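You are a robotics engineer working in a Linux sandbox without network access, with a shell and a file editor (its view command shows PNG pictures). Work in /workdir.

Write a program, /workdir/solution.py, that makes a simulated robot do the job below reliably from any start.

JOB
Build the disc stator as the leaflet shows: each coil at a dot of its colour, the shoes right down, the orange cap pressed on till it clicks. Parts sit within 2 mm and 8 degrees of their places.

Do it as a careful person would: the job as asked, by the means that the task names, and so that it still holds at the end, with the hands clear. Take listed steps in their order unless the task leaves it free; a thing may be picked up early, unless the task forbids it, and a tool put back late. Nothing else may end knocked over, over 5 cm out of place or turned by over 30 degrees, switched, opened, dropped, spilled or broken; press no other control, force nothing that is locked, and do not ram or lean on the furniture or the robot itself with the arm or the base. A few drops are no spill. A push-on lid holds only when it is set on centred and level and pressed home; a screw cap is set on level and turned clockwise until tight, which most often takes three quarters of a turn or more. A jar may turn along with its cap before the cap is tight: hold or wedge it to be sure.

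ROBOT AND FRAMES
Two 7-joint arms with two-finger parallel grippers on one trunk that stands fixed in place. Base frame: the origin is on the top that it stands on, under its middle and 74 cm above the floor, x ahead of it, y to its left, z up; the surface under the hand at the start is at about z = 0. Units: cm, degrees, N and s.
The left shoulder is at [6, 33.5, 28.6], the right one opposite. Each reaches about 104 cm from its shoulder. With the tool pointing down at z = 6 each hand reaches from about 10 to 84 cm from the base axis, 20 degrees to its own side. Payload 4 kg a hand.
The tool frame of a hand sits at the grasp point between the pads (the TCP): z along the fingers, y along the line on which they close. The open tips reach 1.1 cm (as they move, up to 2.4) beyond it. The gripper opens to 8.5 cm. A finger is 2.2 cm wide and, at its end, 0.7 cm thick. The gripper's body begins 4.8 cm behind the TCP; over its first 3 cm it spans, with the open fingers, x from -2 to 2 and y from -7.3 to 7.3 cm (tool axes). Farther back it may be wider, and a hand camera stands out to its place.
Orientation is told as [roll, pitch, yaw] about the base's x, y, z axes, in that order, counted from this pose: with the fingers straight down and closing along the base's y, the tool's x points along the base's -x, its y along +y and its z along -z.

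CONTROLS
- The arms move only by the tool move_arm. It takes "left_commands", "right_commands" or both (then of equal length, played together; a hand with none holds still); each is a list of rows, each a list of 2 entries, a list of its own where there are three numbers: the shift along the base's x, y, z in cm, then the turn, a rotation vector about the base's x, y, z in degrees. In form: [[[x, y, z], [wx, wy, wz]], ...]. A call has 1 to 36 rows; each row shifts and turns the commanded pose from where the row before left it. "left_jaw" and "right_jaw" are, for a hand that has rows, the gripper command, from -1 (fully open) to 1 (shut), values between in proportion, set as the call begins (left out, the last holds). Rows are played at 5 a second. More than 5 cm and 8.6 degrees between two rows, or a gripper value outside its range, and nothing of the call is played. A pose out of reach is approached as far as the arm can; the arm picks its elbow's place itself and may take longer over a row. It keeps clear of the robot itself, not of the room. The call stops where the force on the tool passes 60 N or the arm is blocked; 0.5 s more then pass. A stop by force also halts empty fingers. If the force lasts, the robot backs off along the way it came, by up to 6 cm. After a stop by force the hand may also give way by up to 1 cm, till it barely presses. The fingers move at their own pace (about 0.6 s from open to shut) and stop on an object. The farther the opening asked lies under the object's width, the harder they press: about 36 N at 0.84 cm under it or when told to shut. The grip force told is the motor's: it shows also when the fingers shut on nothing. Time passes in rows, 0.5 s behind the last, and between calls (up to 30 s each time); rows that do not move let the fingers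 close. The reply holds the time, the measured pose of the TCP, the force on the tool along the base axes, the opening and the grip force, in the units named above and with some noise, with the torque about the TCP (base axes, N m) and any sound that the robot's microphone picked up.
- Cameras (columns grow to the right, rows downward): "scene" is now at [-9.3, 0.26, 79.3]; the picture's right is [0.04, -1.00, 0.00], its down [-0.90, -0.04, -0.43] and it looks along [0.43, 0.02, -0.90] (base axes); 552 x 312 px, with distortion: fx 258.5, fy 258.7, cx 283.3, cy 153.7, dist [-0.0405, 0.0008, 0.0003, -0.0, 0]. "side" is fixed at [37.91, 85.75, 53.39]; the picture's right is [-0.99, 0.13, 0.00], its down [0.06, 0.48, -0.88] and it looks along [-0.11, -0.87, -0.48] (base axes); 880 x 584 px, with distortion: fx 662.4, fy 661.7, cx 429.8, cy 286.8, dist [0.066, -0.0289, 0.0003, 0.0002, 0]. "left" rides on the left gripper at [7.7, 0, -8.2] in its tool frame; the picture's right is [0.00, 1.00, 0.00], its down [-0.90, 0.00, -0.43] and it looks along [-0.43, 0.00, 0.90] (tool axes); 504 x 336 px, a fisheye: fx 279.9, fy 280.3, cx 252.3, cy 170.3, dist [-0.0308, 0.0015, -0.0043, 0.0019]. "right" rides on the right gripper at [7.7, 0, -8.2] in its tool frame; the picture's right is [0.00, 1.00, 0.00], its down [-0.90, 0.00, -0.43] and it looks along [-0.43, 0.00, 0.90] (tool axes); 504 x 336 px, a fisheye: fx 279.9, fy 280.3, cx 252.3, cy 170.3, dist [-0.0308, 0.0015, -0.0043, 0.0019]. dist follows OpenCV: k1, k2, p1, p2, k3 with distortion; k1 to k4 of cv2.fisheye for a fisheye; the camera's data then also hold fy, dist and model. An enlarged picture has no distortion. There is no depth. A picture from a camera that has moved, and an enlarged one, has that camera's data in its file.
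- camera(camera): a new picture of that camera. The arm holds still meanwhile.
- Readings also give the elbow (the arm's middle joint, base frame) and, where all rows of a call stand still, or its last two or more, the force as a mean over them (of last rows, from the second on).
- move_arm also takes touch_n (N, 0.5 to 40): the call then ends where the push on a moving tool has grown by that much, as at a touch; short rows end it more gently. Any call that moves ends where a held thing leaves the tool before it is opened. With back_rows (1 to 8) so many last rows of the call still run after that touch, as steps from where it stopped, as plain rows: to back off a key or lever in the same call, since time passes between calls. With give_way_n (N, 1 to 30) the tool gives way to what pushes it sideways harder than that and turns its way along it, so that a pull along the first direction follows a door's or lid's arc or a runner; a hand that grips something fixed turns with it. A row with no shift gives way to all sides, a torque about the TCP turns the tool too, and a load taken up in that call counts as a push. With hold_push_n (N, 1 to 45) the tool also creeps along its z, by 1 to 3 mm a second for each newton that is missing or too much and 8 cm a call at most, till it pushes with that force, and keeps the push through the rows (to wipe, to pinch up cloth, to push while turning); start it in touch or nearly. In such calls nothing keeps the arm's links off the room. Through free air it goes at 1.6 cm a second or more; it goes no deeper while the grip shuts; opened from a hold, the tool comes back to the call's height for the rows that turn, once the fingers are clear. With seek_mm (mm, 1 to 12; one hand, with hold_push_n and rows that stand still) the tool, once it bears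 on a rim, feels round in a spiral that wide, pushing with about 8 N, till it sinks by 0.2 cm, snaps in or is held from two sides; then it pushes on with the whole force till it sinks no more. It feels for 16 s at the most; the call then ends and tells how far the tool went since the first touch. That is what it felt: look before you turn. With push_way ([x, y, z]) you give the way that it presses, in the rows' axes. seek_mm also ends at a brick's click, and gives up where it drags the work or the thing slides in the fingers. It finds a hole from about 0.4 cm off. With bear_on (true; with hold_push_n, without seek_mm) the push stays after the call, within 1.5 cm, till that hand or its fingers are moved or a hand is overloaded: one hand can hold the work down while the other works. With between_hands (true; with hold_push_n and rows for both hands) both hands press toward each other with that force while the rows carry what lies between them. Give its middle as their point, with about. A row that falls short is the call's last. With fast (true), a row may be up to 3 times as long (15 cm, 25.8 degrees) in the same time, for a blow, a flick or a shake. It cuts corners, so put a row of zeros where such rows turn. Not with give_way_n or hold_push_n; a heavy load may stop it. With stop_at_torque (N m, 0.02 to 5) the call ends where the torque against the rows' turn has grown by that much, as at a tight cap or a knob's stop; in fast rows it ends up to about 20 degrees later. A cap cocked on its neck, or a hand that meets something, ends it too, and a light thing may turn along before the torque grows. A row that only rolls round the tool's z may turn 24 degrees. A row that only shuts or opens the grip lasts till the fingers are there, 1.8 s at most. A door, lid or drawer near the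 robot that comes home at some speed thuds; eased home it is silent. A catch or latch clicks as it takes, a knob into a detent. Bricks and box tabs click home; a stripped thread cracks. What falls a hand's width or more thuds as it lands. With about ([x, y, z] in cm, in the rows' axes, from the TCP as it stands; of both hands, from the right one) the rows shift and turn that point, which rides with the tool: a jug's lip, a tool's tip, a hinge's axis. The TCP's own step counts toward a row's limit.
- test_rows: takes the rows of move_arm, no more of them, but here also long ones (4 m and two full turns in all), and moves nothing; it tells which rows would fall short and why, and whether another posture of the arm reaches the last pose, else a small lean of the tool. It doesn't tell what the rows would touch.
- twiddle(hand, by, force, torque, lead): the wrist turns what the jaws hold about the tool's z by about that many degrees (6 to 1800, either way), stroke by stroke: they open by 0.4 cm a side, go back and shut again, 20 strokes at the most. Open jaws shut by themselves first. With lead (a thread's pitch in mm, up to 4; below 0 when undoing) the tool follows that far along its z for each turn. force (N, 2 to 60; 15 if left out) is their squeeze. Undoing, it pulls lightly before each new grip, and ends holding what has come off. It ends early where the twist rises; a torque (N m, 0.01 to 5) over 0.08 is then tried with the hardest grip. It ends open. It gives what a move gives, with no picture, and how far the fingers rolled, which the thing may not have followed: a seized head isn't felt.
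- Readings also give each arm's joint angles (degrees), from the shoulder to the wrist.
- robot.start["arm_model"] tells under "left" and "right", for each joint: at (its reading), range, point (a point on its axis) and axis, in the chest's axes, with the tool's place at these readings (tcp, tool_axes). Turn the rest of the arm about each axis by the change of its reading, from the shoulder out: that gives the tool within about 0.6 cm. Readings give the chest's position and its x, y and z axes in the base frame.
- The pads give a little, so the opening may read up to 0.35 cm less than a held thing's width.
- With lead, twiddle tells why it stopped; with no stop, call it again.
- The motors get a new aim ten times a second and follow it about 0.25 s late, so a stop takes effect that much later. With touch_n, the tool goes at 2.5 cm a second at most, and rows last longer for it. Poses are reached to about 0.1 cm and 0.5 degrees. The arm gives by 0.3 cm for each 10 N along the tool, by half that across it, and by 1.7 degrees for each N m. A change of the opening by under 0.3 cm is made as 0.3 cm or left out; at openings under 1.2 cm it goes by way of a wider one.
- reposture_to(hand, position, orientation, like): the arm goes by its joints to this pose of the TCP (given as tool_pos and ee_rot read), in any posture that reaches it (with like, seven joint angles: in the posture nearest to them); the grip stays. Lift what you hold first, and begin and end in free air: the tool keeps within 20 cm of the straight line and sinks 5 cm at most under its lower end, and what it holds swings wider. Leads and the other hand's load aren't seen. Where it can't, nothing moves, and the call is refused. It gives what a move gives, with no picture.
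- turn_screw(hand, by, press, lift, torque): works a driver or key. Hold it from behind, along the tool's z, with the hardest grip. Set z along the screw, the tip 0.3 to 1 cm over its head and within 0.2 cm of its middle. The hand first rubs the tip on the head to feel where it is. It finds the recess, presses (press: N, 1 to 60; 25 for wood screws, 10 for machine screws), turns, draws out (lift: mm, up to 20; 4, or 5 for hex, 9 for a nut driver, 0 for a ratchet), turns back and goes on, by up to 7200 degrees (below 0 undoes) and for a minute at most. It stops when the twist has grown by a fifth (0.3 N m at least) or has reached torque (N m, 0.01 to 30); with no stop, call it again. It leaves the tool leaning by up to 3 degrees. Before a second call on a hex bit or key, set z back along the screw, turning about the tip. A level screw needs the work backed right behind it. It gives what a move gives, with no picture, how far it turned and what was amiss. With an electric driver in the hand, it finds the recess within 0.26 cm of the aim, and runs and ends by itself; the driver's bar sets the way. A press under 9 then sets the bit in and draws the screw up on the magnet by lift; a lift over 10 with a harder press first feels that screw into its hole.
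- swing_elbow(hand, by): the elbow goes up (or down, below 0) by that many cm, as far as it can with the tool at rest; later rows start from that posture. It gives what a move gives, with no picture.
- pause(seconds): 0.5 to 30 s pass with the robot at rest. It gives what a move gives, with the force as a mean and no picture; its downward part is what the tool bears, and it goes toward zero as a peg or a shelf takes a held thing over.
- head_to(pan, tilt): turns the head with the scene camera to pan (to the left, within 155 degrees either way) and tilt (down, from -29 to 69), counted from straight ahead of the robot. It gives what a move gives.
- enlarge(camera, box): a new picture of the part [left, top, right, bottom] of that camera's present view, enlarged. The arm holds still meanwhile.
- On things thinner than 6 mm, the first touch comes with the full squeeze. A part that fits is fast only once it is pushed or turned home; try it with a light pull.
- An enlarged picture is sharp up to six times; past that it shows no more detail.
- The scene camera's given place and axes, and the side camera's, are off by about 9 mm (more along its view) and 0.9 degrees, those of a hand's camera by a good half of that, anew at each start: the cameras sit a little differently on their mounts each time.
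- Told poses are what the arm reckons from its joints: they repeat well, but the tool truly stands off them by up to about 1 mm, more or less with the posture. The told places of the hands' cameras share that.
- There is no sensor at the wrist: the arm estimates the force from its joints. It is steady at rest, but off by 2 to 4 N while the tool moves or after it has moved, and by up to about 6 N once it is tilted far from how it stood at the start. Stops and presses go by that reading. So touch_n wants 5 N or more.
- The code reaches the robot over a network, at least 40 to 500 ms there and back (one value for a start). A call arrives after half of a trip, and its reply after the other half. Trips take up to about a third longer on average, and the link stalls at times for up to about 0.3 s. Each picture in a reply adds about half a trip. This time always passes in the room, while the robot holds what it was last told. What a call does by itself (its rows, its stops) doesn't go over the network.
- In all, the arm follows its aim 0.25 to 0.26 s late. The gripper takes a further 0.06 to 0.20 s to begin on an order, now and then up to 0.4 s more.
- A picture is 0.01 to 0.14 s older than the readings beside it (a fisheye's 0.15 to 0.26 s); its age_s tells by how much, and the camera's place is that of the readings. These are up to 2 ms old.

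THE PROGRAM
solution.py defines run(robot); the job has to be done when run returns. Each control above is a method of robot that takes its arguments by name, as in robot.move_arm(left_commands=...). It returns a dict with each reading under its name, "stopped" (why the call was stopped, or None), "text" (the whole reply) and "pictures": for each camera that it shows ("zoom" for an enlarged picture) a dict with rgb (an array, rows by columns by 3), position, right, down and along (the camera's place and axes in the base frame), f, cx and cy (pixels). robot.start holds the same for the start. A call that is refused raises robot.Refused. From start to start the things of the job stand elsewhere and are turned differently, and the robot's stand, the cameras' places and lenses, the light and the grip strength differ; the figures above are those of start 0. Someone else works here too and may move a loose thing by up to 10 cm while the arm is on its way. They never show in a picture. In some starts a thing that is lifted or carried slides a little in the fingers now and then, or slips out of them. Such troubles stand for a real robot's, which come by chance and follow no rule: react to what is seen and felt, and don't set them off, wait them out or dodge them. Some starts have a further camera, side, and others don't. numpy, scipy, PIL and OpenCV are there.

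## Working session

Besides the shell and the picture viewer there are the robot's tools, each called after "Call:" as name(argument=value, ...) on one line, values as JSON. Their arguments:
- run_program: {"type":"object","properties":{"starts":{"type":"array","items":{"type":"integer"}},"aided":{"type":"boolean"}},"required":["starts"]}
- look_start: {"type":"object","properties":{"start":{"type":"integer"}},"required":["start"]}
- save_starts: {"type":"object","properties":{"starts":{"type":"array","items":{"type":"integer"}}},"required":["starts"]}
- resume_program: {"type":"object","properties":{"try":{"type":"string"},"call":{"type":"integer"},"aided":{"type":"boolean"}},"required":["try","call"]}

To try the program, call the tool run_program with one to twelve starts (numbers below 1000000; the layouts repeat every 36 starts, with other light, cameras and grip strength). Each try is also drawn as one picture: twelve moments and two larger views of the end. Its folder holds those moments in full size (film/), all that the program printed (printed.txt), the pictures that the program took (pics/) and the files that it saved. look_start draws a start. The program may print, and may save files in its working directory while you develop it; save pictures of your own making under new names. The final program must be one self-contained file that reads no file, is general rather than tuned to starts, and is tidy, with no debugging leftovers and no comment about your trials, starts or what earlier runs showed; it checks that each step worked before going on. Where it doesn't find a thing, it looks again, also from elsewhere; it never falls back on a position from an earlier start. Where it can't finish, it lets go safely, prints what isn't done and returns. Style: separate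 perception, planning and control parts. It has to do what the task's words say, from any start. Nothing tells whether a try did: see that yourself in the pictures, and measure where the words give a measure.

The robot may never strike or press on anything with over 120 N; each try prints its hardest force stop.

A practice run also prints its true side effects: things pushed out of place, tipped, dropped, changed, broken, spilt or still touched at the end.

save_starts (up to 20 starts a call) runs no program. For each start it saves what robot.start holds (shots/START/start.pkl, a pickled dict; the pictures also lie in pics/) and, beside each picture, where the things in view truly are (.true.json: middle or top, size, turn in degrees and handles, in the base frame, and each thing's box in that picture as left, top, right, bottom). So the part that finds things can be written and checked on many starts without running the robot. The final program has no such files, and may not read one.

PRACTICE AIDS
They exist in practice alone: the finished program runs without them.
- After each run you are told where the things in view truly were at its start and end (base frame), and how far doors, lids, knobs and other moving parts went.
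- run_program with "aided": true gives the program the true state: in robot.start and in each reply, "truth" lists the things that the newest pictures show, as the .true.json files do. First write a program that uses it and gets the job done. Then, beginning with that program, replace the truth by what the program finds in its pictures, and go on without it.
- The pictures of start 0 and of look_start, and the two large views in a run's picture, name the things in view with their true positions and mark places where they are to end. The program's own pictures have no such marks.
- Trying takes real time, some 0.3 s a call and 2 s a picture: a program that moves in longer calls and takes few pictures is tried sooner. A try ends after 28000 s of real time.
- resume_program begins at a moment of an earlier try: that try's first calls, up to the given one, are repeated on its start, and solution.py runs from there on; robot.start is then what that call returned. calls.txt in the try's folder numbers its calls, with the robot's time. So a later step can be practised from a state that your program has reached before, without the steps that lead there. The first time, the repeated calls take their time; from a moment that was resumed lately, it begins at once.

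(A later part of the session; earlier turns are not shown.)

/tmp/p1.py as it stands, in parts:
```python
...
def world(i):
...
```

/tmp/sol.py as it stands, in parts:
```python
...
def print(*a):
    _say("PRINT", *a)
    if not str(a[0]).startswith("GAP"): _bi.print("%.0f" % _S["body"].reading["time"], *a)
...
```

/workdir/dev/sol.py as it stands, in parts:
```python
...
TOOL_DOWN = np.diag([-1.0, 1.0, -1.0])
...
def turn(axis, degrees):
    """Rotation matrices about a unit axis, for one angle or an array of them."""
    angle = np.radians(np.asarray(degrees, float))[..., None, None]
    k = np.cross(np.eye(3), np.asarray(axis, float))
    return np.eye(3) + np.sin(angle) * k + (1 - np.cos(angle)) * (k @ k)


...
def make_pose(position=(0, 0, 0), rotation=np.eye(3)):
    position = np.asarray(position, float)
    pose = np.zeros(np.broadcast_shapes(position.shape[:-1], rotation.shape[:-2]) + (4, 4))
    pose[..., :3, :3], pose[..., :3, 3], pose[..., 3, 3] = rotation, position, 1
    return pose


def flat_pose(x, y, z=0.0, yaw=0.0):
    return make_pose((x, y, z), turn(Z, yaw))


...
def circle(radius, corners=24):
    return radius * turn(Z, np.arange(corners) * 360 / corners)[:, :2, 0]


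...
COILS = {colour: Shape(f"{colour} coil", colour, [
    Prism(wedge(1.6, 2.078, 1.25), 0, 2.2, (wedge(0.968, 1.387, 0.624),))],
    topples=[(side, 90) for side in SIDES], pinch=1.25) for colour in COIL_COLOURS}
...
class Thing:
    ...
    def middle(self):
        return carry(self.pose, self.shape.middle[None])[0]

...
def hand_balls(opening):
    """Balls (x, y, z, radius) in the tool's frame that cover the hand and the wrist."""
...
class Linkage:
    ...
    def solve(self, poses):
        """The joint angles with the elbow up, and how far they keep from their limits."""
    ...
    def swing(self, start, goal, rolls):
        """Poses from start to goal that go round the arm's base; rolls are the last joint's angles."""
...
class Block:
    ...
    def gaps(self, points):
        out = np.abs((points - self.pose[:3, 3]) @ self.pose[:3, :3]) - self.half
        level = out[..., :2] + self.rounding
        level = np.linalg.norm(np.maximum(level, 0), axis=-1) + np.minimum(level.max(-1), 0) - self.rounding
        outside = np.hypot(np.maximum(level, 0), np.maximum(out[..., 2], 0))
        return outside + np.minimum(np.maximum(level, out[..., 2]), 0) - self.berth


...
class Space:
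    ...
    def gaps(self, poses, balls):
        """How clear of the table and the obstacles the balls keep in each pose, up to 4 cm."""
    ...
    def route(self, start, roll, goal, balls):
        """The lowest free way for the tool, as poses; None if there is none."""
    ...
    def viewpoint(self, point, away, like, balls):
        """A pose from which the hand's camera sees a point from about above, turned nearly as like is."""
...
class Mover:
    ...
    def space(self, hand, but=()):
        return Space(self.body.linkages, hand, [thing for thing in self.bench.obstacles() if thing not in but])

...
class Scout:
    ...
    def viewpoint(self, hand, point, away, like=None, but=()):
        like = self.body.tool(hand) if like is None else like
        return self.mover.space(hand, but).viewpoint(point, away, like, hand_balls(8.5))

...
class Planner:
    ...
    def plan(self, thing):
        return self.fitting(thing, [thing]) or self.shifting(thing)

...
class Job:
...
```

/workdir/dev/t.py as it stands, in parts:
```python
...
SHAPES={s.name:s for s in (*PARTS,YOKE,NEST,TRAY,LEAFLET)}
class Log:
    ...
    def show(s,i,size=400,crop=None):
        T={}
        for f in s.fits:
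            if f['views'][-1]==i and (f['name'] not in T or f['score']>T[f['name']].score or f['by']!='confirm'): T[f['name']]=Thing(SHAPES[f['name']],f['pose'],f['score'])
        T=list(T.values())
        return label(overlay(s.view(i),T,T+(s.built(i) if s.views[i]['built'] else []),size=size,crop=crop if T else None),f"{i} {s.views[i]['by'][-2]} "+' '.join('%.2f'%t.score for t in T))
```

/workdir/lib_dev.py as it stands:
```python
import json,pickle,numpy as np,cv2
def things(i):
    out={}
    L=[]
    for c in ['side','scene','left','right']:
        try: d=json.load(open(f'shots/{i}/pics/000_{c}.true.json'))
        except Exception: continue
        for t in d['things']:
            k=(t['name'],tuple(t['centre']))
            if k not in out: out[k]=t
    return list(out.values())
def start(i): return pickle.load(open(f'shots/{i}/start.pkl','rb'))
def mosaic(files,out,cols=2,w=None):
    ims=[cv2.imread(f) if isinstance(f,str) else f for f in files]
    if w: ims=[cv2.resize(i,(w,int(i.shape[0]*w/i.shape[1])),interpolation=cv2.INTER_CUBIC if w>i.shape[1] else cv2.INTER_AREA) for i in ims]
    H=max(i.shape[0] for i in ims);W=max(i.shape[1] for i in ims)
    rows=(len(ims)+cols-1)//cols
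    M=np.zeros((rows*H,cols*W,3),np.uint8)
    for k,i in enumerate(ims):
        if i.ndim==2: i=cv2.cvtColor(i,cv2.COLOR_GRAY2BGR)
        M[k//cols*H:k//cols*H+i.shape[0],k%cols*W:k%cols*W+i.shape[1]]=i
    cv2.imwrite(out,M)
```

```bash
cd /workdir; cut -c1-210 runs/010_start0/log.txt | sed -n '1,260p' | awk 'NR<60 || NR>150'
```

```text
   1.4   -0   #1 move_arm l 3  [43.72, 14.21, 41.09] F [-2.0, 0.0, 0.0] o 8.5 q3 -45 q7 141 
   3.0    1   #2 move_arm r 3  [43.25, -15.61, 40.97] F [-1.0, -1.0, -2.0] o 8.5 q3 -44 q7 144 
   8.2    4   #3 reposture_to l 0  [3.33, 62.86, 41.03] F [-1.0, 1.0, 0.0] o 8.5 q3 16 q7 140 
  13.2    7   #4 reposture_to r 0  [3.36, -62.88, 40.98] F [-4.0, -1.0, -1.0] o 8.5 q3 2 q7 140 
  14.9    8   #5 head_to r 0 {'pan': 0.0, 'tilt': 55.0} [3.37, -62.89, 40.99] F [-4.0, -1.0, -1.0] o 8.5 q3 2 q7 140 
  22.0   17   #7 head_to r 0 {'pan': 1.92, 'tilt': 55.0} [3.38, -62.89, 40.99] F [-4.0, -1.0, -1.0] o 8.5 q3 2 q7 140 
  22.0   58 known nest [28.56, 1.91, 0.0] yaw -0.9 tilt 0.0 s 1.00
  22.0   58 known yoke [28.56, 1.91, 0.0] yaw -0.9 tilt 0.0 s 1.00
  22.0   58 known leaflet [57.65, 4.66, 12.98] yaw -1.8 tilt 56.9 s 0.69
  22.0   58 known tray [26.78, 28.71, 0.0] yaw -1.0 tilt 0.0 s 0.71
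  22.0   58 known insulatin [39.37, 17.85, 0.0] yaw 46.0 tilt 0.0 s 0.86
  22.0   58 known red coil [12.21, -5.67, 0.0] yaw 60.9 tilt 0.0 s 0.89
  22.0   58 known red coil [37.78, -27.19, 0.0] yaw -31.5 tilt 0.0 s 0.87
  22.0   58 known yellow co [28.65, -26.47, 0.0] yaw 169.9 tilt 0.0 s 0.86
  22.0   58 known blue coil [38.91, -16.62, 0.0] yaw 159.7 tilt 0.0 s 0.86
  22.0   58 known blue coil [12.78, -25.87, 0.0] yaw -112.9 tilt 0.0 s 0.82
  22.0   58 known pole shoe [24.52, 28.83, -0.0] yaw -1.0 tilt 0.0 s 0.86
  22.0   58 known pole shoe [24.44, 23.46, -0.0] yaw -0.9 tilt 0.0 s 0.84
  22.0   58 known pole shoe [30.3, 23.34, -0.0] yaw -0.9 tilt 0.0 s 0.83
  22.0   58 known pole shoe [30.38, 28.71, -0.0] yaw -1.3 tilt 0.0 s 0.83
  22.0   58 known pole shoe [30.45, 34.06, -0.0] yaw -1.9 tilt 0.0 s 0.81
  22.0   58 known pole shoe [45.67, -11.74, 0.61] yaw -107.3 tilt 54.6 s 0.79
  22.0   58 known connectio [41.73, 0.01, 0.0] yaw 0.0 tilt 0.0 s 0.86
  22.0   58 known lock cap [48.65, -29.91, 0.0] yaw 0.0 tilt 0.0 s 0.89
  22.0   58 HANDLE insulatin [39.37, 17.85, 0.0] yaw 46.0 tilt 0.0 s 0.86
  22.0   58 plan ('right', 'seat', [28.6, 1.9, 1.4], 'lean 0', 'w 2.98 cost 0')
  55.9   63   #18 move_arm r 22  [34.37, 1.99, 17.06] F [-1.0, -1.0, 1.0] o 8.5 q3 -47 q7 113 
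  55.9   64 match 11 yoke [29.96, 2.28, -0.2] yaw 30.2 tilt 0.5 s 0.79 [(np.float64(0.12), 2), (np.float64(0.12), 3)]
  59.7   66   #20 move_arm r 9  [29.15, 0.39, 9.84] F [-0.0, -0.0, -0.0] o 8.5 q3 -31 q7 63 
  59.7   67 match 13 yoke [29.7, 1.61, -0.13] yaw 30.3 tilt 0.3 s 0.76 [(np.float64(0.1), 3), (np.float64(0.06), 4)]
  65.0   70   #22 move_arm r 17  [27.6, -1.66, 15.91] F [-2.0, -0.0, -2.0] o 8.5 q3 16 q7 -68 
  65.0   71 match 15 yoke [28.46, 1.94, -0.14] yaw 30.2 tilt 0.7 s 0.80 [(np.float64(0.1), 2), (np.float64(0.09), 4)]
  68.9   74   #24 move_arm r 9  [25.55, 7.02, 8.9] F [-1.0, -2.0, -2.0] o 8.5 q3 29 q7 -118 
  68.9   75 match 17 yoke [28.64, 2.66, -0.2] yaw 30.2 tilt 0.3 s 0.79 [(np.float64(0.11), 3), (np.float64(0.08), 0)]
  68.9   75 calibrated [0.7, -0.22, -0.03] [-0.17, 0.26, -0.17] [29.19, 2.13, 0.0] yaw 30.33 miss 0.37
  68.9   75 dots ('blue', 'red', 'yellow', 'blue', 'red', 'yellow')
  77.4   80   #26 move_arm r 32  [45.86, 18.05, 15.12] F [-1.0, 1.0, -3.0] o 8.5 q3 -36 q7 122 
  77.4   81 match 19 insulatin [39.94, 18.6, 0.18] yaw 47.3 tilt 0.1 s 0.97 [(np.float64(0.12), 0), (np.float64(0.1), 0)]
  77.4   81 plan ('right', 'seat', [29.2, 2.1, 1.4], 'lean 0', 'w 2.98 cost 0')
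  80.9   83   #28 move_arm r 4 {'right_jaw': -0.03} [40.03, 18.57, 6.83] F [1.0, -2.0, 0.0] o 4.38 q3 -32 q7 108 
  80.9   84 fit confirm [19, 21] insulatin [39.95, 18.61, 0.18] yaw 47.3 tilt 0.2 s 0.93 moved [0.01, 0.01, -0.0] [0.1, 0.1, 0.0]
  85.3   87   #30 move_arm r 9 {'touch_n': 7.0} [39.82, 18.61, 2.98] F [0.0, -1.0, -2.0] o 4.38 q3 -31 q7 107 
  86.8   88   #31 move_arm r 1 {'right_jaw': 0.65} [39.82, 18.6, 2.96] F [0.0, -1.0, -2.0] o 3.01 q3 -31 q7 107 
  88.2   89   #32 move_arm r 2  [39.8, 18.68, 5.5] F [-2.0, -2.0, -3.0] o 3.01 q3 -32 q7 108 
  90.8   92   #33 move_arm r 8  [29.08, 2.09, 9.77] F [-2.0, -1.0, 0.0] o 3.01 q3 -32 q7 85 
  90.8   94 refit 23 insulatin [29.25, 2.16, 6.95] yaw 30.6 tilt 0.5 s 0.89 slid [-0.01, 0.1, -0.14] [-0.3, -0.0, -0.1]
  90.8   94 fit measure_yoke [23] yoke [29.16, 2.14, 0.05] yaw 30.6 tilt 0.0 s 0.40 moved [-0.03, 0.01, 0.05] [0.0, -0.0, 0.3]
  93.1   95   #35 move_arm r 2  [29.01, 2.05, 8.72] F [-2.0, -3.0, -1.0] o 3.01 q3 -31 q7 85 
  93.1   96 refit 26 insulatin [29.13, 2.1, 5.92] yaw 30.7 tilt 0.2 s 0.88 slid [0.03, 0.0, -0.03] [0.1, 0.0, -0.0]
  93.1   96 fit measure_yoke [26] yoke [29.15, 2.14, 0.1] yaw 30.3 tilt 0.0 s 0.46 moved [-0.01, -0.0, 0.05] [0.0, -0.0, -0.4]
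 100.2  105   #37 move_arm r 26 {'touch_n': 7.0} [29.02, 2.13, 4.33] F [-1.0, -1.0, -0.0] o 3.01 q3 -27 q7 80  || stopped in row 26 (right hand): TOUCH got
 100.2  105 PRINT GAP insulating disc True 0.03 entry 3.9
 102.0  108   #38 move_arm r 1 {'right_jaw': 0.16} [29.02, 2.13, 4.32] F [0.0, -0.0, -1.0] o 3.57 q3 -27 q7 80 
 103.7  109   #39 move_arm r 3  [28.96, 2.12, 8.88] F [-2.0, -4.0, -3.0] o 3.57 q3 -31 q7 83 
 103.7  110 fit measure_yoke [29] yoke [29.15, 2.14, 0.08] yaw 30.3 tilt 0.1 s 0.79 moved [0.0, -0.0, -0.02] [0.1, 0.1, 0.0]
 103.7  110 fit measure_seated [29] insulatin [29.14, 2.17, 1.52] yaw 30.3 tilt 0.4 s 0.80 moved [-0.01, 0.03, 0.04] [0.2, -0.3, -0.0]
 103.7  110 PRINT GAP seated (array([0.01, 0.03, 0.04]), array([-0. , -0.4, -0. ]))
 103.7  110 HANDLE blue coil [39.54, -16.41, 0.0] yaw 159.7 tilt 0.0 s 0.86
 103.7  110 plan ('right', 'seat', [25.5, 0.0, 1.7], 'lean 0', 'w 3.20 cost 6')
 253.0  303   #105 move_arm l 14 {'touch_n': 7.0} [36.01, -16.02, 3.07] F [-1.0, 0.0, 2.0] o 3.25 q3 -4 q7 24  || stopped in row 14 (left hand): TOUCH got
 254.4  304   #106 move_arm l 1 {'left_jaw': -0.09} [36.01, -16.02, 3.06] F [-1.0, 0.0, 1.0] o 4.69 q3 -4 q7 24 
 256.0  305   #107 move_arm l 3  [36.05, -17.04, 6.94] F [-1.0, 2.0, -1.0] o 4.69 q3 -4 q7 24 
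 256.0  305 HANDLE red coil [36.0, -16.0, 0.0] yaw 0.0 tilt 0.0 s 1.00
 256.0  305 plan ('left', 'seat', [29.1, -2.2, 1.7], 'lean 0', 'w 3.20 cost 2')
 258.1  307   #108 move_arm l 5  [36.6, -10.22, 10.16] F [-1.0, 0.0, 1.0] o 4.69 q3 -19 q7 43 
 258.1  308 match 85 red coil [35.95, -16.07, 0.15] yaw 0.4 tilt 1.4 s 0.95 [(np.float64(0.42), 0), (np.float64(0.46), 88), (np.float64(0.46), 89)]
 258.1  308 plan ('left', 'seat', [29.1, -2.2, 1.7], 'lean 0', 'w 3.20 cost 2')
 261.1  310   #110 move_arm l 4  [35.99, -16.09, 7.56] F [-1.0, 1.0, 1.0] o 4.69 q3 -10 q7 25 
 261.1  311 fit confirm [85, 87] red coil [35.93, -16.08, 0.15] yaw 0.2 tilt 1.7 s 0.78 moved [-0.01, -0.01, 0.01] [-0.1, 0.3, -0.2]
 264.9  313   #112 move_arm l 10 {'touch_n': 7.0} [35.97, -16.09, 3.59] F [-1.0, 1.0, 0.0] o 4.69 q3 -9 q7 25 
 266.2  314   #113 move_arm l 1 {'left_jaw': 0.6} [35.98, -16.09, 3.67] F [-1.0, 1.0, 0.0] o 3.25 q3 -9 q7 25 
 267.6  316   #114 move_arm l 2  [36.0, -16.11, 6.15] F [-2.0, 1.0, -1.0] o 3.25 q3 -9 q7 25 
 271.4  321   #115 move_arm l 14  [29.15, -2.19, 8.94] F [-1.0, -1.0, -0.0] o 3.25 q3 -34 q7 96 
 271.4  322 refit 89 red coil [29.09, -2.2, 5.41] yaw -89.9 tilt 0.4 s 0.79 slid [0.06, 0.01, -0.14] [-0.3, 0.3, -0.2]
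 271.4  322 fit measure_yoke [89] yoke [29.05, 2.02, 0.04] yaw 29.7 tilt 0.0 s 0.83 moved [-0.1, 0.03, 0.02] [-0.0, -0.0, -0.1]
 273.6  324   #117 move_arm l 2  [29.01, -2.14, 7.91] F [-1.0, -0.0, -1.0] o 3.25 q3 -34 q7 95 
 273.6  326 refit 92 red coil [28.99, -2.14, 4.48] yaw -90.2 tilt 0.3 s 0.78 slid [-0.01, 0.0, -0.1] [-0.2, 0.1, -0.1]
 273.6  326 fit measure_yoke [92] yoke [29.08, 2.03, 0.06] yaw 29.7 tilt 0.0 s 0.83 moved [0.03, 0.01, 0.02] [-0.0, 0.0, 0.0]
 279.4  345   #119 move_arm l 21 {'touch_n': 7.0} [29.11, -2.16, 5.26] F [-2.0, 1.0, 1.0] o 3.25 q3 -31 q7 93  || stopped in row 20 (left hand): TOUCH got
 279.4  345 PRINT GAP red coil True 0.12 entry 2.22
 281.4  354   #120 move_arm l 1 {'left_jaw': 0.11} [29.12, -2.2, 5.27] F [-2.0, 2.0, 0.0] o 3.81 q3 -31 q7 93 
 283.0  355   #121 move_arm l 3  [29.16, -2.19, 9.77] F [-2.0, 0.0, 1.0] o 3.81 q3 -36 q7 97 
 283.0  356 fit measure_yoke [95] yoke [29.08, 2.12, 0.05] yaw 29.9 tilt 0.0 s 0.85 moved [-0.0, 0.1, -0.01] [-0.0, 0.0, 0.1]
 283.0  356 fit measure_seated [95] red coil [29.02, -2.07, 1.91] yaw -90.0 tilt 0.4 s 0.90 moved [-0.04, 0.0, 0.21] [0.1, 0.4, 0.1]
 283.0  356 PRINT GAP seated (array([-0.01, -0.05,  0.21]), array([-0.4,  0.1,  0.1]))
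 283.0  356 HANDLE blue coil [13.41, -25.66, 0.0] yaw -112.9 tilt 0.0 s 0.82
 283.0  358 plan ('left', 'SHIFT', [36.0, -16.0, 0.0], 'lean 16', 'w 4.23 cost 27')
 287.4  360   #123 move_arm l 7  [18.91, -26.99, 10.19] F [-1.0, -0.0, 1.0] o 3.81 q3 -43 q7 111 
 287.4  362 match 98 blue coil [13.51, -26.51, 0.06] yaw -111.1 tilt 0.6 s 0.91 [(np.float64(0.52), 89), (np.float64(0.49), 87), (np.float64(0.39), 1)]
 287.4  363 plan ('left', 'SHIFT', [36.0, -16.0, 0.0], 'lean 24', 'w 3.52 cost 32')
 296.0  368   #125 move_arm l 26 {'left_jaw': -0.16} [15.47, -26.76, 6.64] F [-1.0, -1.0, 1.0] o 4.87 q3 2 q7 -56 
 296.0  369 fit confirm [98, 100] blue coil [13.62, -26.53, 0.16] yaw -110.5 tilt 3.5 s 0.01 moved [0.04, 0.0, 0.1] [-1.4, -3.6, 0.5]
 296.0  369 PRINT Setback: the blue coil does not lie as it seemed to.
 296.0  369 HANDLE blue coil [13.51, -26.52, 0.0] yaw -111.1 tilt 0.0 s 0.91
 296.0  370 plan ('left', 'SHIFT', [36.0, -16.0, 0.0], 'lean 24', 'w 3.52 cost 32')
 302.1  374   #127 move_arm l 16  [16.47, -21.49, 10.17] F [-1.0, -0.0, 1.0] o 4.87 q3 -21 q7 38 
 302.1  375 PRINT Setback: the blue coil is not where it was.
 304.6  376   #129 move_arm l 3 {'left_jaw': -1.0} [18.11, -18.41, 15.8] F [-1.0, 0.0, -0.0] o 8.47 q3 -33 q7 51 
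 304.6  378 match 103 blue coil [16.26, -34.44, 0.02] yaw -109.6 tilt 0.5 s 0.82 [(np.float64(0.5), 0), (np.float64(0.49), 0), (np.float64(0.41), 88)]
 304.6  378 scan [14.0, -27.0, 0.0] ['blue coil [16.26, -34.43, 0.0] yaw -109.6 tilt 0.0 s 0.82']
 304.6  378 HANDLE blue coil [16.26, -34.43, 0.0] yaw -109.6 tilt 0.0 s 0.82
 304.6  378 plan ('left', 'SHIFT', [36.0, -16.0, 0.0], 'lean 16', 'w 4.06 cost 29')
 308.8  381   #131 move_arm l 6  [18.11, -18.41, 38.01] F [-1.0, 3.0, 0.0] o 8.47 q3 -37 q7 46 
 308.8  381 PRINT Setback: reposture_to was refused: it found no way there; nothing moved.
 308.8  381 HANDLE blue coil [16.26, -34.43, 0.0] yaw -109.6 tilt 0.0 s 0.82
 308.8  382 plan ('left', 'SHIFT', [36.0, -16.0, 0.0], 'lean 16', 'w 4.06 cost 29')
 311.3  383   #132 move_arm l 1  [18.13, -18.42, 37.97] F [-1.0, 3.0, 0.0] o 8.47 q3 -37 q7 46 
 311.3  383 PRINT Setback: reposture_to was refused: it found no way there; nothing moved.
 311.3  383 HANDLE blue coil [16.26, -34.43, 0.0] yaw -109.6 tilt 0.0 s 0.82
 311.3  384 plan ('left', 'SHIFT', [36.0, -16.0, 0.0], 'lean 16', 'w 4.06 cost 29')
 313.7  385   #133 move_arm l 1  [18.13, -18.42, 37.97] F [-1.0, 3.0, 0.0] o 8.47 q3 -37 q7 46 
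 313.7  385 PRINT Setback: reposture_to was refused: it found no way there; nothing moved.
 313.7  385 HANDLE blue coil [16.26, -34.43, 0.0] yaw -109.6 tilt 0.0 s 0.82
 313.7  386 plan ('left', 'SHIFT', [36.0, -16.0, 0.0], 'lean 16', 'w 4.06 cost 29')
 316.2  387   #134 move_arm l 1  [18.13, -18.42, 37.97] F [-1.0, 3.0, -0.0] o 8.47 q3 -37 q7 46 
 316.2  388 PRINT Setback: reposture_to was refused: it found no way there; nothing moved.
 316.2  388 HANDLE blue coil [16.26, -34.43, 0.0] yaw -109.6 tilt 0.0 s 0.82
 316.2  388 plan ('left', 'SHIFT', [36.0, -16.0, 0.0], 'lean 16', 'w 4.06 cost 29')
 318.5  389   #135 move_arm l 1  [18.12, -18.42, 38.08] F [-2.0, 2.0, 1.0] o 8.47 q3 -37 q7 46 
 318.5  390 PRINT Setback: reposture_to was refused: it found no way there; nothing moved.
 318.5  390 HANDLE blue coil [16.26, -34.43, 0.0] yaw -109.6 tilt 0.0 s 0.82
 318.5  390 plan ('left', 'SHIFT', [36.0, -16.0, 0.0], 'lean 16', 'w 4.06 cost 29')
 320.8  392   #136 move_arm l 1  [18.13, -18.42, 38.07] F [-2.0, 2.0, 1.0] o 8.47 q3 -37 q7 46 
 320.8  392 PRINT Setback: reposture_to was refused: it found no way there; nothing moved.
 320.8  392 HANDLE blue coil [16.26, -34.43, 0.0] yaw -109.6 tilt 0.0 s 0.82
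 320.8  393 plan ('left', 'SHIFT', [36.0, -16.0, 0.0], 'lean 16', 'w 4.06 cost 29')
 323.2  394   #137 move_arm l 1  [18.12, -18.42, 38.07] F [-2.0, 2.0, 1.0] o 8.47 q3 -37 q7 46 
 323.2  394 PRINT Setback: reposture_to was refused: it found no way there; nothing moved.
 323.2  394 HANDLE blue coil [16.26, -34.43, 0.0] yaw -109.6 tilt 0.0 s 0.82
 323.2  395 plan ('left', 'SHIFT', [36.0, -16.0, 0.0], 'lean 16', 'w 4.06 cost 29')
 325.6  396   #138 move_arm l 1  [18.12, -18.42, 38.07] F [-2.0, 2.0, 1.0] o 8.47 q3 -37 q7 46 
 325.6  396 PRINT Setback: reposture_to was refused: it found no way there; nothing moved.
 325.6  396 HANDLE blue coil [16.26, -34.43, 0.0] yaw -109.6 tilt 0.0 s 0.82
 325.6  397 plan ('left', 'SHIFT', [36.0, -16.0, 0.0], 'lean 16', 'w 4.06 cost 29')
 328.1  398   #139 move_arm l 1  [18.13, -18.42, 38.07] F [-2.0, 2.0, 1.0] o 8.47 q3 -37 q7 46 
 328.1  399 PRINT Setback: reposture_to was refused: it found no way there; nothing moved.
 328.1  399 HANDLE blue coil [16.26, -34.43, 0.0] yaw -109.6 tilt 0.0 s 0.82
 328.1  399 plan ('left', 'SHIFT', [36.0, -16.0, 0.0], 'lean 16', 'w 4.06 cost 29')
 330.5  401   #140 move_arm l 1  [18.13, -18.42, 38.07] F [-2.0, 2.0, 1.0] o 8.47 q3 -37 q7 46 
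 330.5  401 PRINT Setback: reposture_to was refused: it found no way there; nothing moved.
 330.5  401 HANDLE blue coil [16.26, -34.43, 0.0] yaw -109.6 tilt 0.0 s 0.82
 330.5  401 plan ('left', 'SHIFT', [36.0, -16.0, 0.0], 'lean 16', 'w 4.06 cost 29')
 332.8  403   #141 move_arm l 1  [18.13, -18.42, 38.07] F [-2.0, 2.0, 1.0] o 8.47 q3 -37 q7 46 
 332.8  403 PRINT Setback: reposture_to was refused: it found no way there; nothing moved.
 332.8  403 HANDLE blue coil [16.26, -34.43, 0.0] yaw -109.6 tilt 0.0 s 0.82
 332.8  404 plan ('left', 'SHIFT', [36.0, -16.0, 0.0], 'lean 16', 'w 4.06 cost 29')
 335.2  405   #142 move_arm l 1  [18.13, -18.42, 38.07] F [-2.0, 2.0, 1.0] o 8.47 q3 -37 q7 46 
 335.2  405 PRINT Setback: reposture_to was refused: it found no way there; nothing moved.
 335.2  405 HANDLE blue coil [16.26, -34.43, 0.0] yaw -109.6 tilt 0.0 s 0.82
 335.2  406 plan ('left', 'SHIFT', [36.0, -16.0, 0.0], 'lean 16', 'w 4.06 cost 29')
 337.5  407   #143 move_arm l 1  [18.13, -18.42, 38.07] F [-2.0, 2.0, 1.0] o 8.47 q3 -37 q7 46 
 337.5  407 PRINT Setback: reposture_to was refused: it found no way there; nothing moved.
 337.5  407 PRINT Not done: too many setbacks in a row
 344.8  412   #144 move_arm l 28  [3.31, 62.81, 40.93] F [-1.0, 2.0, 0.0] o 8.47 q3 37 q7 44 
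 344.8  412 END calls 144 real 413 cpu 54
```

View /workdir/runs/010_start0/film.png

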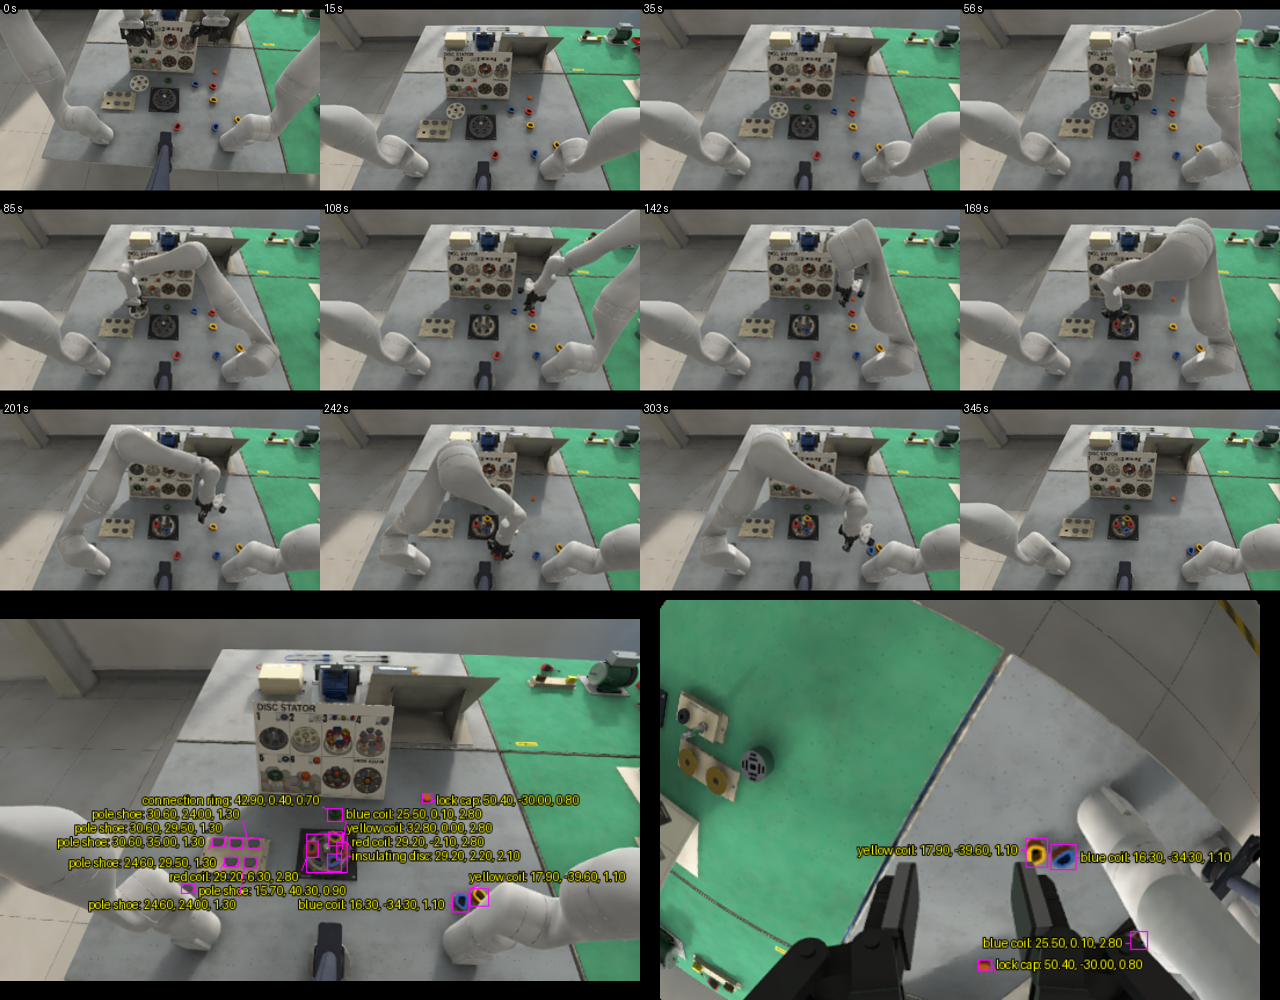

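```bash
cd /workdir && cat > /tmp/r1.py <<'E'
import sys; sys.path.insert(0,'/workdir/dev')
from t import *
from p1 import world
job=world(0); b=job.bench; m=job.mover
L=job.body.linkages['left']; print(L.upper,L.fore,L.hand,L.shoulder,L.limits.T,L.signs); print(L.points)
th=[t for t in b.loose if t.shape.name=='blue coil' and t.middle[0]<20][0]; th.pose=flat_pose(16.26,-34.43,0,-109.6)
m.hand='left'
p=job.planner.plan(th); print(p.hand,p.cost,p.grasp)
sp=m.space('left'); 
st=make_pose((18.11,-18.41,15.8),turn(Z,30)@TOOL_DOWN)
for away in (18.7,26.7):
    v=job.scout.viewpoint('left',th.middle,away,p.grasp); print(v, None if v is None else (L.solve(v[None]),sp.gaps(v[None],hand_balls(8.5))))
    if v is not None: print(sp.route(st,51,v,hand_balls(8.5)) is None)
import matplotlib
E
python /tmp/r1.py 2>&1 | tail -50
cat > /tmp/r2.py <<'E'
import sys; sys.path.insert(0,'/workdir/dev')
from t import *
im=np.full((1000,1400,3),255,'u1')
def P(p): return (int(700-p[1]*8),int(880-p[0]*8))
col={'red':(0,0,255),'yel':(0,200,220),'blu':(255,0,0),'pol':(90,90,90),'con':(0,160,0),'loc':(0,120,255),'ins':(200,0,200)}
for i in range(36):
    st=start(i)
    for t in things(i):
        if t['name'][:3] in col: cv2.circle(im,P(t['centre']),3,col[t['name'][:3]],-1)
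    n=pickle.load(open(f'/tmp/fix{i}.pkl','rb'))[0]; cv2.drawMarker(im,P(n[:3,3]),(0,0,0),cv2.MARKER_TILTED_CROSS,10,2)
for y in(33.5,-33.5):
    for r in (5,24,73): cv2.circle(im,P((6,y)),r*8,(0,0,0),1)
cv2.circle(im,P((0,0)),42,(0,0,0),1)
cv2.imwrite('/tmp/a.png',im)
print([tuple(np.round(start(i)['arm_model']['left']['point'][0],1)) for i in range(0,36,5)])
E
python /tmp/r2.py
```

```text
42.08047759093512 31.431040357980237 30.950007478082085 [ 6.   33.   28.59] [[-175. -126. -175.    2. -175. -117. -175.]
 [ 175.  126.  175.  145.  175.  117.  175.]] [-1.  1.  1.  1.  1.  1.  1.]
[[  6.    33.    15.76]
 [  6.    33.54  28.59]
 [  6.    34.18  49.63]
 [  6.    33.54  70.67]
 [  6.    32.9   91.51]
 [  6.    32.88 102.1 ]
 [  5.99  32.87 118.85]
 [  5.99  32.87 133.05]]
left 33.92570460057102 [[  0.96  -0.08  -0.27  16.29]
 [ -0.08  -1.     0.02 -34.47]
 [ -0.28  -0.    -0.96   3.02]
 [  0.     0.     0.     1.  ]]
[[ -0.75  -0.64  -0.18  20.93]
 [ -0.63   0.77  -0.1  -30.97]
 [  0.2    0.04  -0.98  10.19]
 [  0.     0.     0.     1.  ]] ((array([[ 71.25,  56.07,   0.  ,  55.63, -12.85,  66.47,  73.71]]), array([40.63])), array([1.07]))
False
[[ -0.13  -0.97  -0.2   20.19]
 [ -0.91   0.2   -0.35 -26.15]
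 [  0.38   0.14  -0.91  16.65]
 [  0.     0.     0.     1.  ]] ((array([[ 66.87,  37.96,   0.  ,  84.46, -26.94,  45.91,  50.09]]), array([35.91])), array([2.62]))
False
Traceback (most recent call last):
  File "/tmp/r1.py", line 14, in <module>
    import matplotlib
ModuleNotFoundError: No module named 'matplotlib'
[(np.float64(6.0), np.float64(33.0), np.float64(-12.8)), (np.float64(6.0), np.float64(33.0), np.float64(-12.8)), (np.float64(6.0), np.float64(33.0), np.float64(-12.8)), (np.float64(6.0), np.float64(33.0), np.float64(-12.8)), (np.float64(6.0), np.float64(33.0), np.float64(-12.8)), (np.float64(6.0), np.float64(33.0), np.float64(-12.8)), (np.float64(6.0), np.float64(33.0), np.float64(-12.8)), (np.float64(6.0), np.float64(33.0), np.float64(-12.8))]
```

View /tmp/a.png

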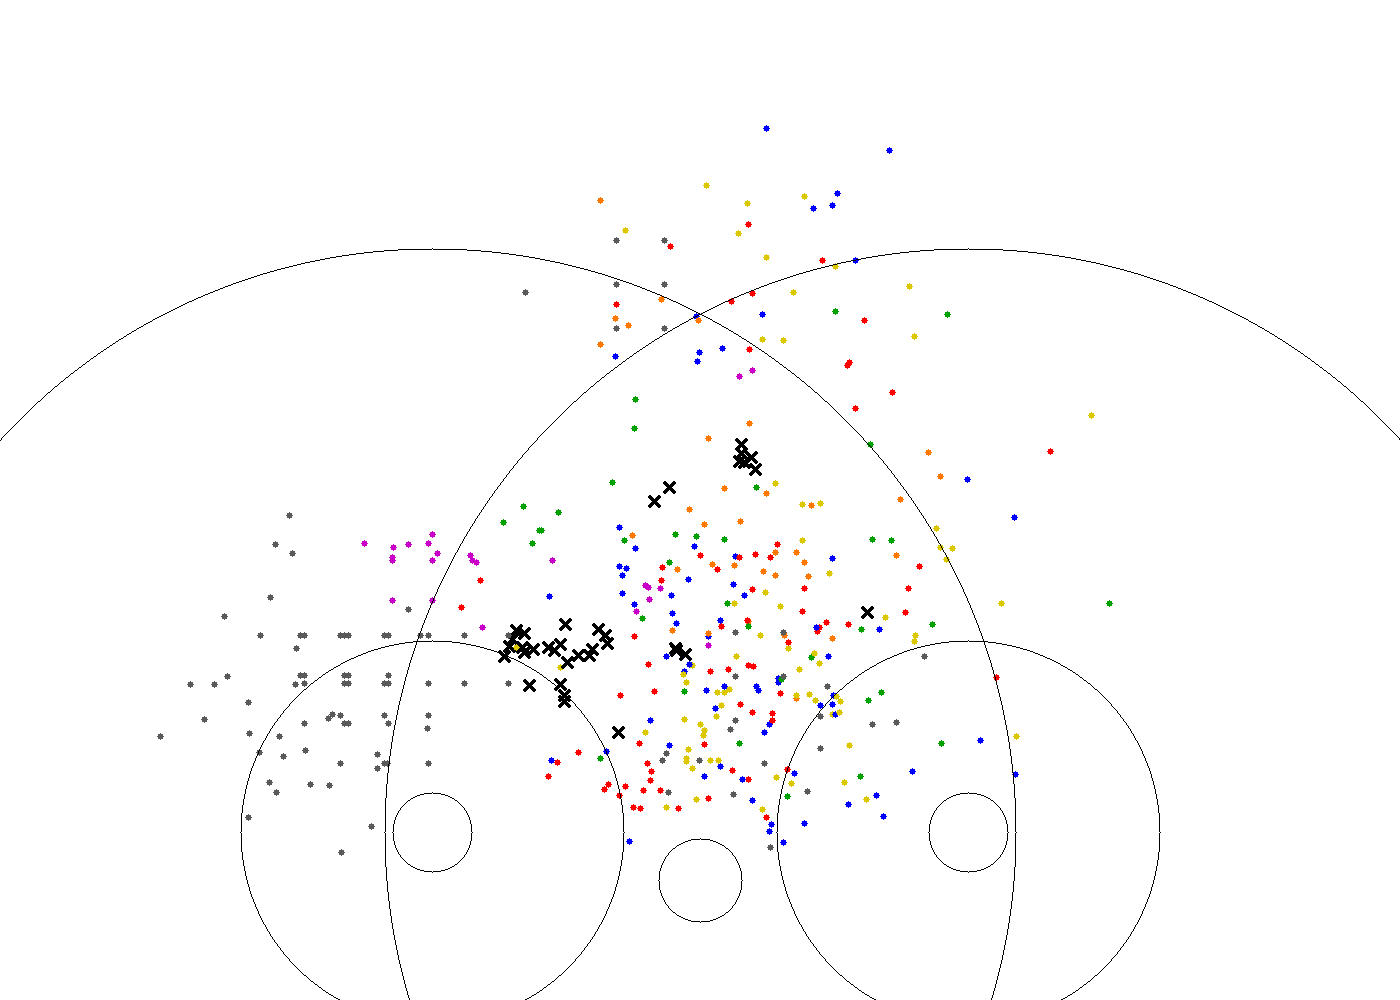

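```bash
cd /workdir && cat > /tmp/r1.py <<'E'
import sys; sys.path.insert(0,'/workdir/dev')
from t import *
lg=Log('010'); e=lg.views[103]
job=Job(type('R',(),dict(start=start(0)))); b=job.bench; m=job.mover
T=[Thing(SHAPES[n],p) for n,p in e['things']]
b.nest,b.yoke,b.leaflet,b.tray=T[:4]; b.loose=T[4:]; b.built=[Thing(SHAPES[n],p) for n,p in e['built']]; b.dots=('blue', 'red', 'yellow', 'blue', 'red', 'yellow')
th=Thing(COILS['blue'],flat_pose(16.26,-34.43,0,-109.6)); b.loose.append(th)
m.hand='left'; L=job.body.linkages['left']
p=job.planner.plan(th); print(p.hand,p.cost)
sp=m.space('left'); st=e['tool']; print(st)
for away in (15+1.5*th.shape.radius,):
    v=job.scout.viewpoint('left',th.middle,away,p.grasp); print(v, None if v is None else (L.solve(v[None]),sp.gaps(np.array([st,v]),hand_balls(8.47))))
    print(sp.route(st,51,v,hand_balls(8.47)) is None)
    print(sp.gaps(L.swing(st,v,(51,L.solve(v[None])[0][0,6])),hand_balls(8.47)))
ims=[lg.show(i,400) for i in (98,100,102,103) if i in lg.views]
mosaic(ims,'/tmp/a.png',4)
E
python /tmp/r1.py 2>&1 | tail -50; sed -n 60,150p runs/010_start0/log.txt | cut -c1-200 | grep -v "fit measure_yoke" | tail -42
```

```text
left 31.864366930042475
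[[ -0.46  -0.87  -0.2   18.11]
 [ -0.79   0.5   -0.35 -18.41]
 [  0.41  -0.01  -0.91  15.8 ]
 [  0.     0.     0.     1.  ]]
[[ -0.98   0.    -0.21  22.09]
 [  0.     1.     0.   -34.43]
 [  0.21   0.    -0.98  10.15]
 [  0.     0.     0.     1.  ]] ((array([[ 71.43,  70.75,   0.  ,  22.99, -11.37,  90.13, 108.92]]), array([7.99])), array([2.69, 1.43]))
True
[2.69 2.3  1.94 1.61 1.32 1.08 0.88 0.72 0.62 0.56 0.55 0.59 0.66 0.77 0.91 1.07 1.25 1.44 1.34 1.2  1.1  1.04 1.   1.   1.03 1.09 1.14 1.21 1.31 1.43]
 168.7  202 HANDLE yellow co [29.28, -26.25, 0.0] yaw 169.9 tilt 0.0 s 0.86
 168.7  202 plan ('left', 'seat', [32.9, 0.0, 1.7], 'lean 0', 'w 3.20 cost 3')
 175.7  206   #72 move_arm r 24  [3.42, -62.83, 41.01] F [-1.0, -2.0, -1.0] o 3.81 q3 63 q7 -65 
 181.1  210   #73 move_arm l 21  [35.04, 2.19, 17.1] F [-1.0, 1.0, -0.0] o 8.5 q3 -39 q7 122 
 181.1  212 match 58 yoke [29.29, 1.91, -0.39] yaw 29.6 tilt 0.3 s 0.87 [(np.float64(0.14), 2), (np.float64(0.12), 2)]
 184.9  214   #75 move_arm l 9  [34.66, 2.61, 9.65] F [-0.0, 0.0, 0.0] o 8.5 q3 -23 q7 78 
 184.9  215 match 60 yoke [29.31, 2.03, -0.38] yaw 29.7 tilt 0.1 s 0.85 [(np.float64(0.11), 3), (np.float64(0.09), 2)]
 190.3  218   #77 move_arm l 17  [25.92, -2.41, 15.67] F [-1.0, 0.0, 0.0] o 8.5 q3 26 q7 -66 
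 190.3  219 match 62 yoke [29.06, 2.05, -0.4] yaw 29.7 tilt 0.3 s 0.85 [(np.float64(0.11), 4), (np.float64(0.09), 1)]
 194.1  222   #79 move_arm l 9  [26.11, -3.0, 8.66] F [-1.0, 1.0, 1.0] o 8.5 q3 37 q7 -110 
 194.1  223 match 64 yoke [29.06, 1.89, -0.38] yaw 29.6 tilt 0.1 s 0.84 [(np.float64(0.11), 4), (np.float64(0.09), 1)]
 194.1  223 calibrated [0.19, 0.08, -0.35] [0.04, 0.03, -0.18] [29.18, 1.97, 0.0] yaw 29.82 miss 0.31
 201.0  227   #81 move_arm l 24  [32.22, -21.17, 9.99] F [-1.0, 0.0, 1.0] o 8.5 q3 -25 q7 52 
 201.0  229 match 66 yellow co [29.73, -26.83, 0.15] yaw 171.4 tilt 1.4 s 0.96 [(np.float64(0.64), 89), (np.float64(0.55), 90), (np.float64(0.45), 0)]
 201.0  229 plan ('left', 'seat', [32.9, 0.0, 1.7], 'lean 0', 'w 3.20 cost 3')
 204.5  231   #83 move_arm l 5 {'left_jaw': -0.08} [29.69, -26.9, 7.67] F [-1.0, -0.0, 1.0] o 4.65 q3 -12 q7 24 
 204.5  232 fit confirm [66, 68] yellow co [29.71, -26.88, 0.14] yaw 171.8 tilt 0.3 s 0.86 moved [-0.02, -0.04, -0.01] [-1.1, 0.4, 0.4]
 208.3  234   #85 move_arm l 10 {'touch_n': 7.0} [29.75, -26.88, 3.51] F [-1.0, 1.0, -0.0] o 4.65 q3 -12 q7 24 
 209.8  236   #86 move_arm l 1 {'left_jaw': 0.6} [29.76, -26.9, 3.59] F [-1.0, 1.0, 0.0] o 3.29 q3 -12 q7 24 
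 211.2  237   #87 move_arm l 2  [29.76, -26.81, 6.03] F [-1.0, 0.0, 0.0] o 3.29 q3 -12 q7 24 
 216.6  244   #88 move_arm l 22  [32.93, -0.05, 9.09] F [-1.0, 0.0, -1.0] o 3.29 q3 28 q7 -90 
 216.6  245 refit 70 yellow co [32.87, -0.07, 5.59] yaw -30.3 tilt 0.3 s 0.75 slid [-0.06, -0.03, -0.09] [-0.0, -0.1, -0.1]
 218.8  247   #90 move_arm l 2  [32.84, -0.08, 7.92] F [-2.0, 1.0, -1.0] o 3.29 q3 27 q7 -89 
 218.8  248 refit 73 yellow co [32.81, -0.11, 4.45] yaw -30.3 tilt 0.3 s 0.76 slid [0.01, -0.01, -0.03] [0.2, 0.2, 0.4]
 224.8  267   #92 move_arm l 21 {'touch_n': 7.0} [32.9, -0.15, 5.21] F [-1.0, 1.0, 2.0] o 3.25 q3 25 q7 -87  || stopped in row 21 (left hand): TOUCH got
 224.8  267 PRINT GAP yellow coil True 0.05 entry 2.22
 226.6  276   #93 move_arm l 1 {'left_jaw': 0.1} [32.9, -0.15, 5.21] F [-1.0, 1.0, 0.0] o 3.88 q3 25 q7 -87 
 228.2  277   #94 move_arm l 3  [32.83, -0.2, 9.71] F [-1.0, 1.0, 1.0] o 3.88 q3 28 q7 -90 
 228.2  278 fit measure_seated [76] yellow co [32.82, -0.12, 1.82] yaw -29.6 tilt 0.7 s 0.90 moved [0.05, 0.01, 0.15] [-0.6, 0.4, 0.5]
 228.2  278 PRINT GAP seated (array([0.04, 0.02, 0.15]), array([-0.7,  0.1,  0.5]))
 228.2  278 HANDLE red coil [12.84, -5.46, 0.0] yaw 60.9 tilt 0.0 s 0.89
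 228.2  279 plan ('left', 'SHIFT', [36.0, -16.0, 0.0], 'lean 16', 'w 3.20 cost 17')
 232.3  281   #96 move_arm l 7  [9.99, -10.49, 10.09] F [-1.0, 1.0, 1.0] o 3.88 q3 32 q7 -133 
 232.3  283 match 79 red coil [12.56, -6.02, 0.1] yaw 61.4 tilt 0.3 s 0.95 [(np.float64(0.61), 90), (np.float64(0.54), 90), (np.float64(0.43), 0)]
 232.3  283 plan ('left', 'SHIFT', [36.0, -16.0, 0.0], 'lean 16', 'w 3.20 cost 17')
 238.2  287   #98 move_arm l 15 {'left_jaw': -0.08} [13.6, -6.46, 6.93] F [-2.0, 0.0, 1.0] o 4.58 q3 1 q7 -31 
 238.2  288 fit confirm [79, 81] red coil [12.57, -6.02, 0.13] yaw 62.3 tilt 0.3 s 0.81 moved [0.01, -0.01, 0.03] [0.0, -0.1, 0.9]
 241.9  290   #100 move_arm l 10 {'touch_n': 7.0} [12.5, -6.15, 3.02] F [-2.0, -1.0, 1.0] o 4.58 q3 0 q7 -31 
 243.5  291   #101 move_arm l 1 {'left_jaw': 0.6} [12.52, -6.16, 3.06] F [-2.0, -1.0, 1.0] o 3.25 q3 0 q7 -31 
 244.9  293   #102 move_arm l 2  [12.54, -6.04, 5.54] F [-1.0, 1.0, -0.0] o 3.25 q3 1 q7 -32 
 247.6  296   #103 move_arm l 9  [36.06, -16.08, 5.49] F [-2.0, -1.0, -1.0] o 3.25 q3 -4 q7 23 
 247.6  298 refit 83 red coil [36.0, -16.06, 2.56] yaw 0.6 tilt 0.5 s 0.57 slid [-0.03, 0.06, -0.12] [0.1, -0.6, -0.7]
```

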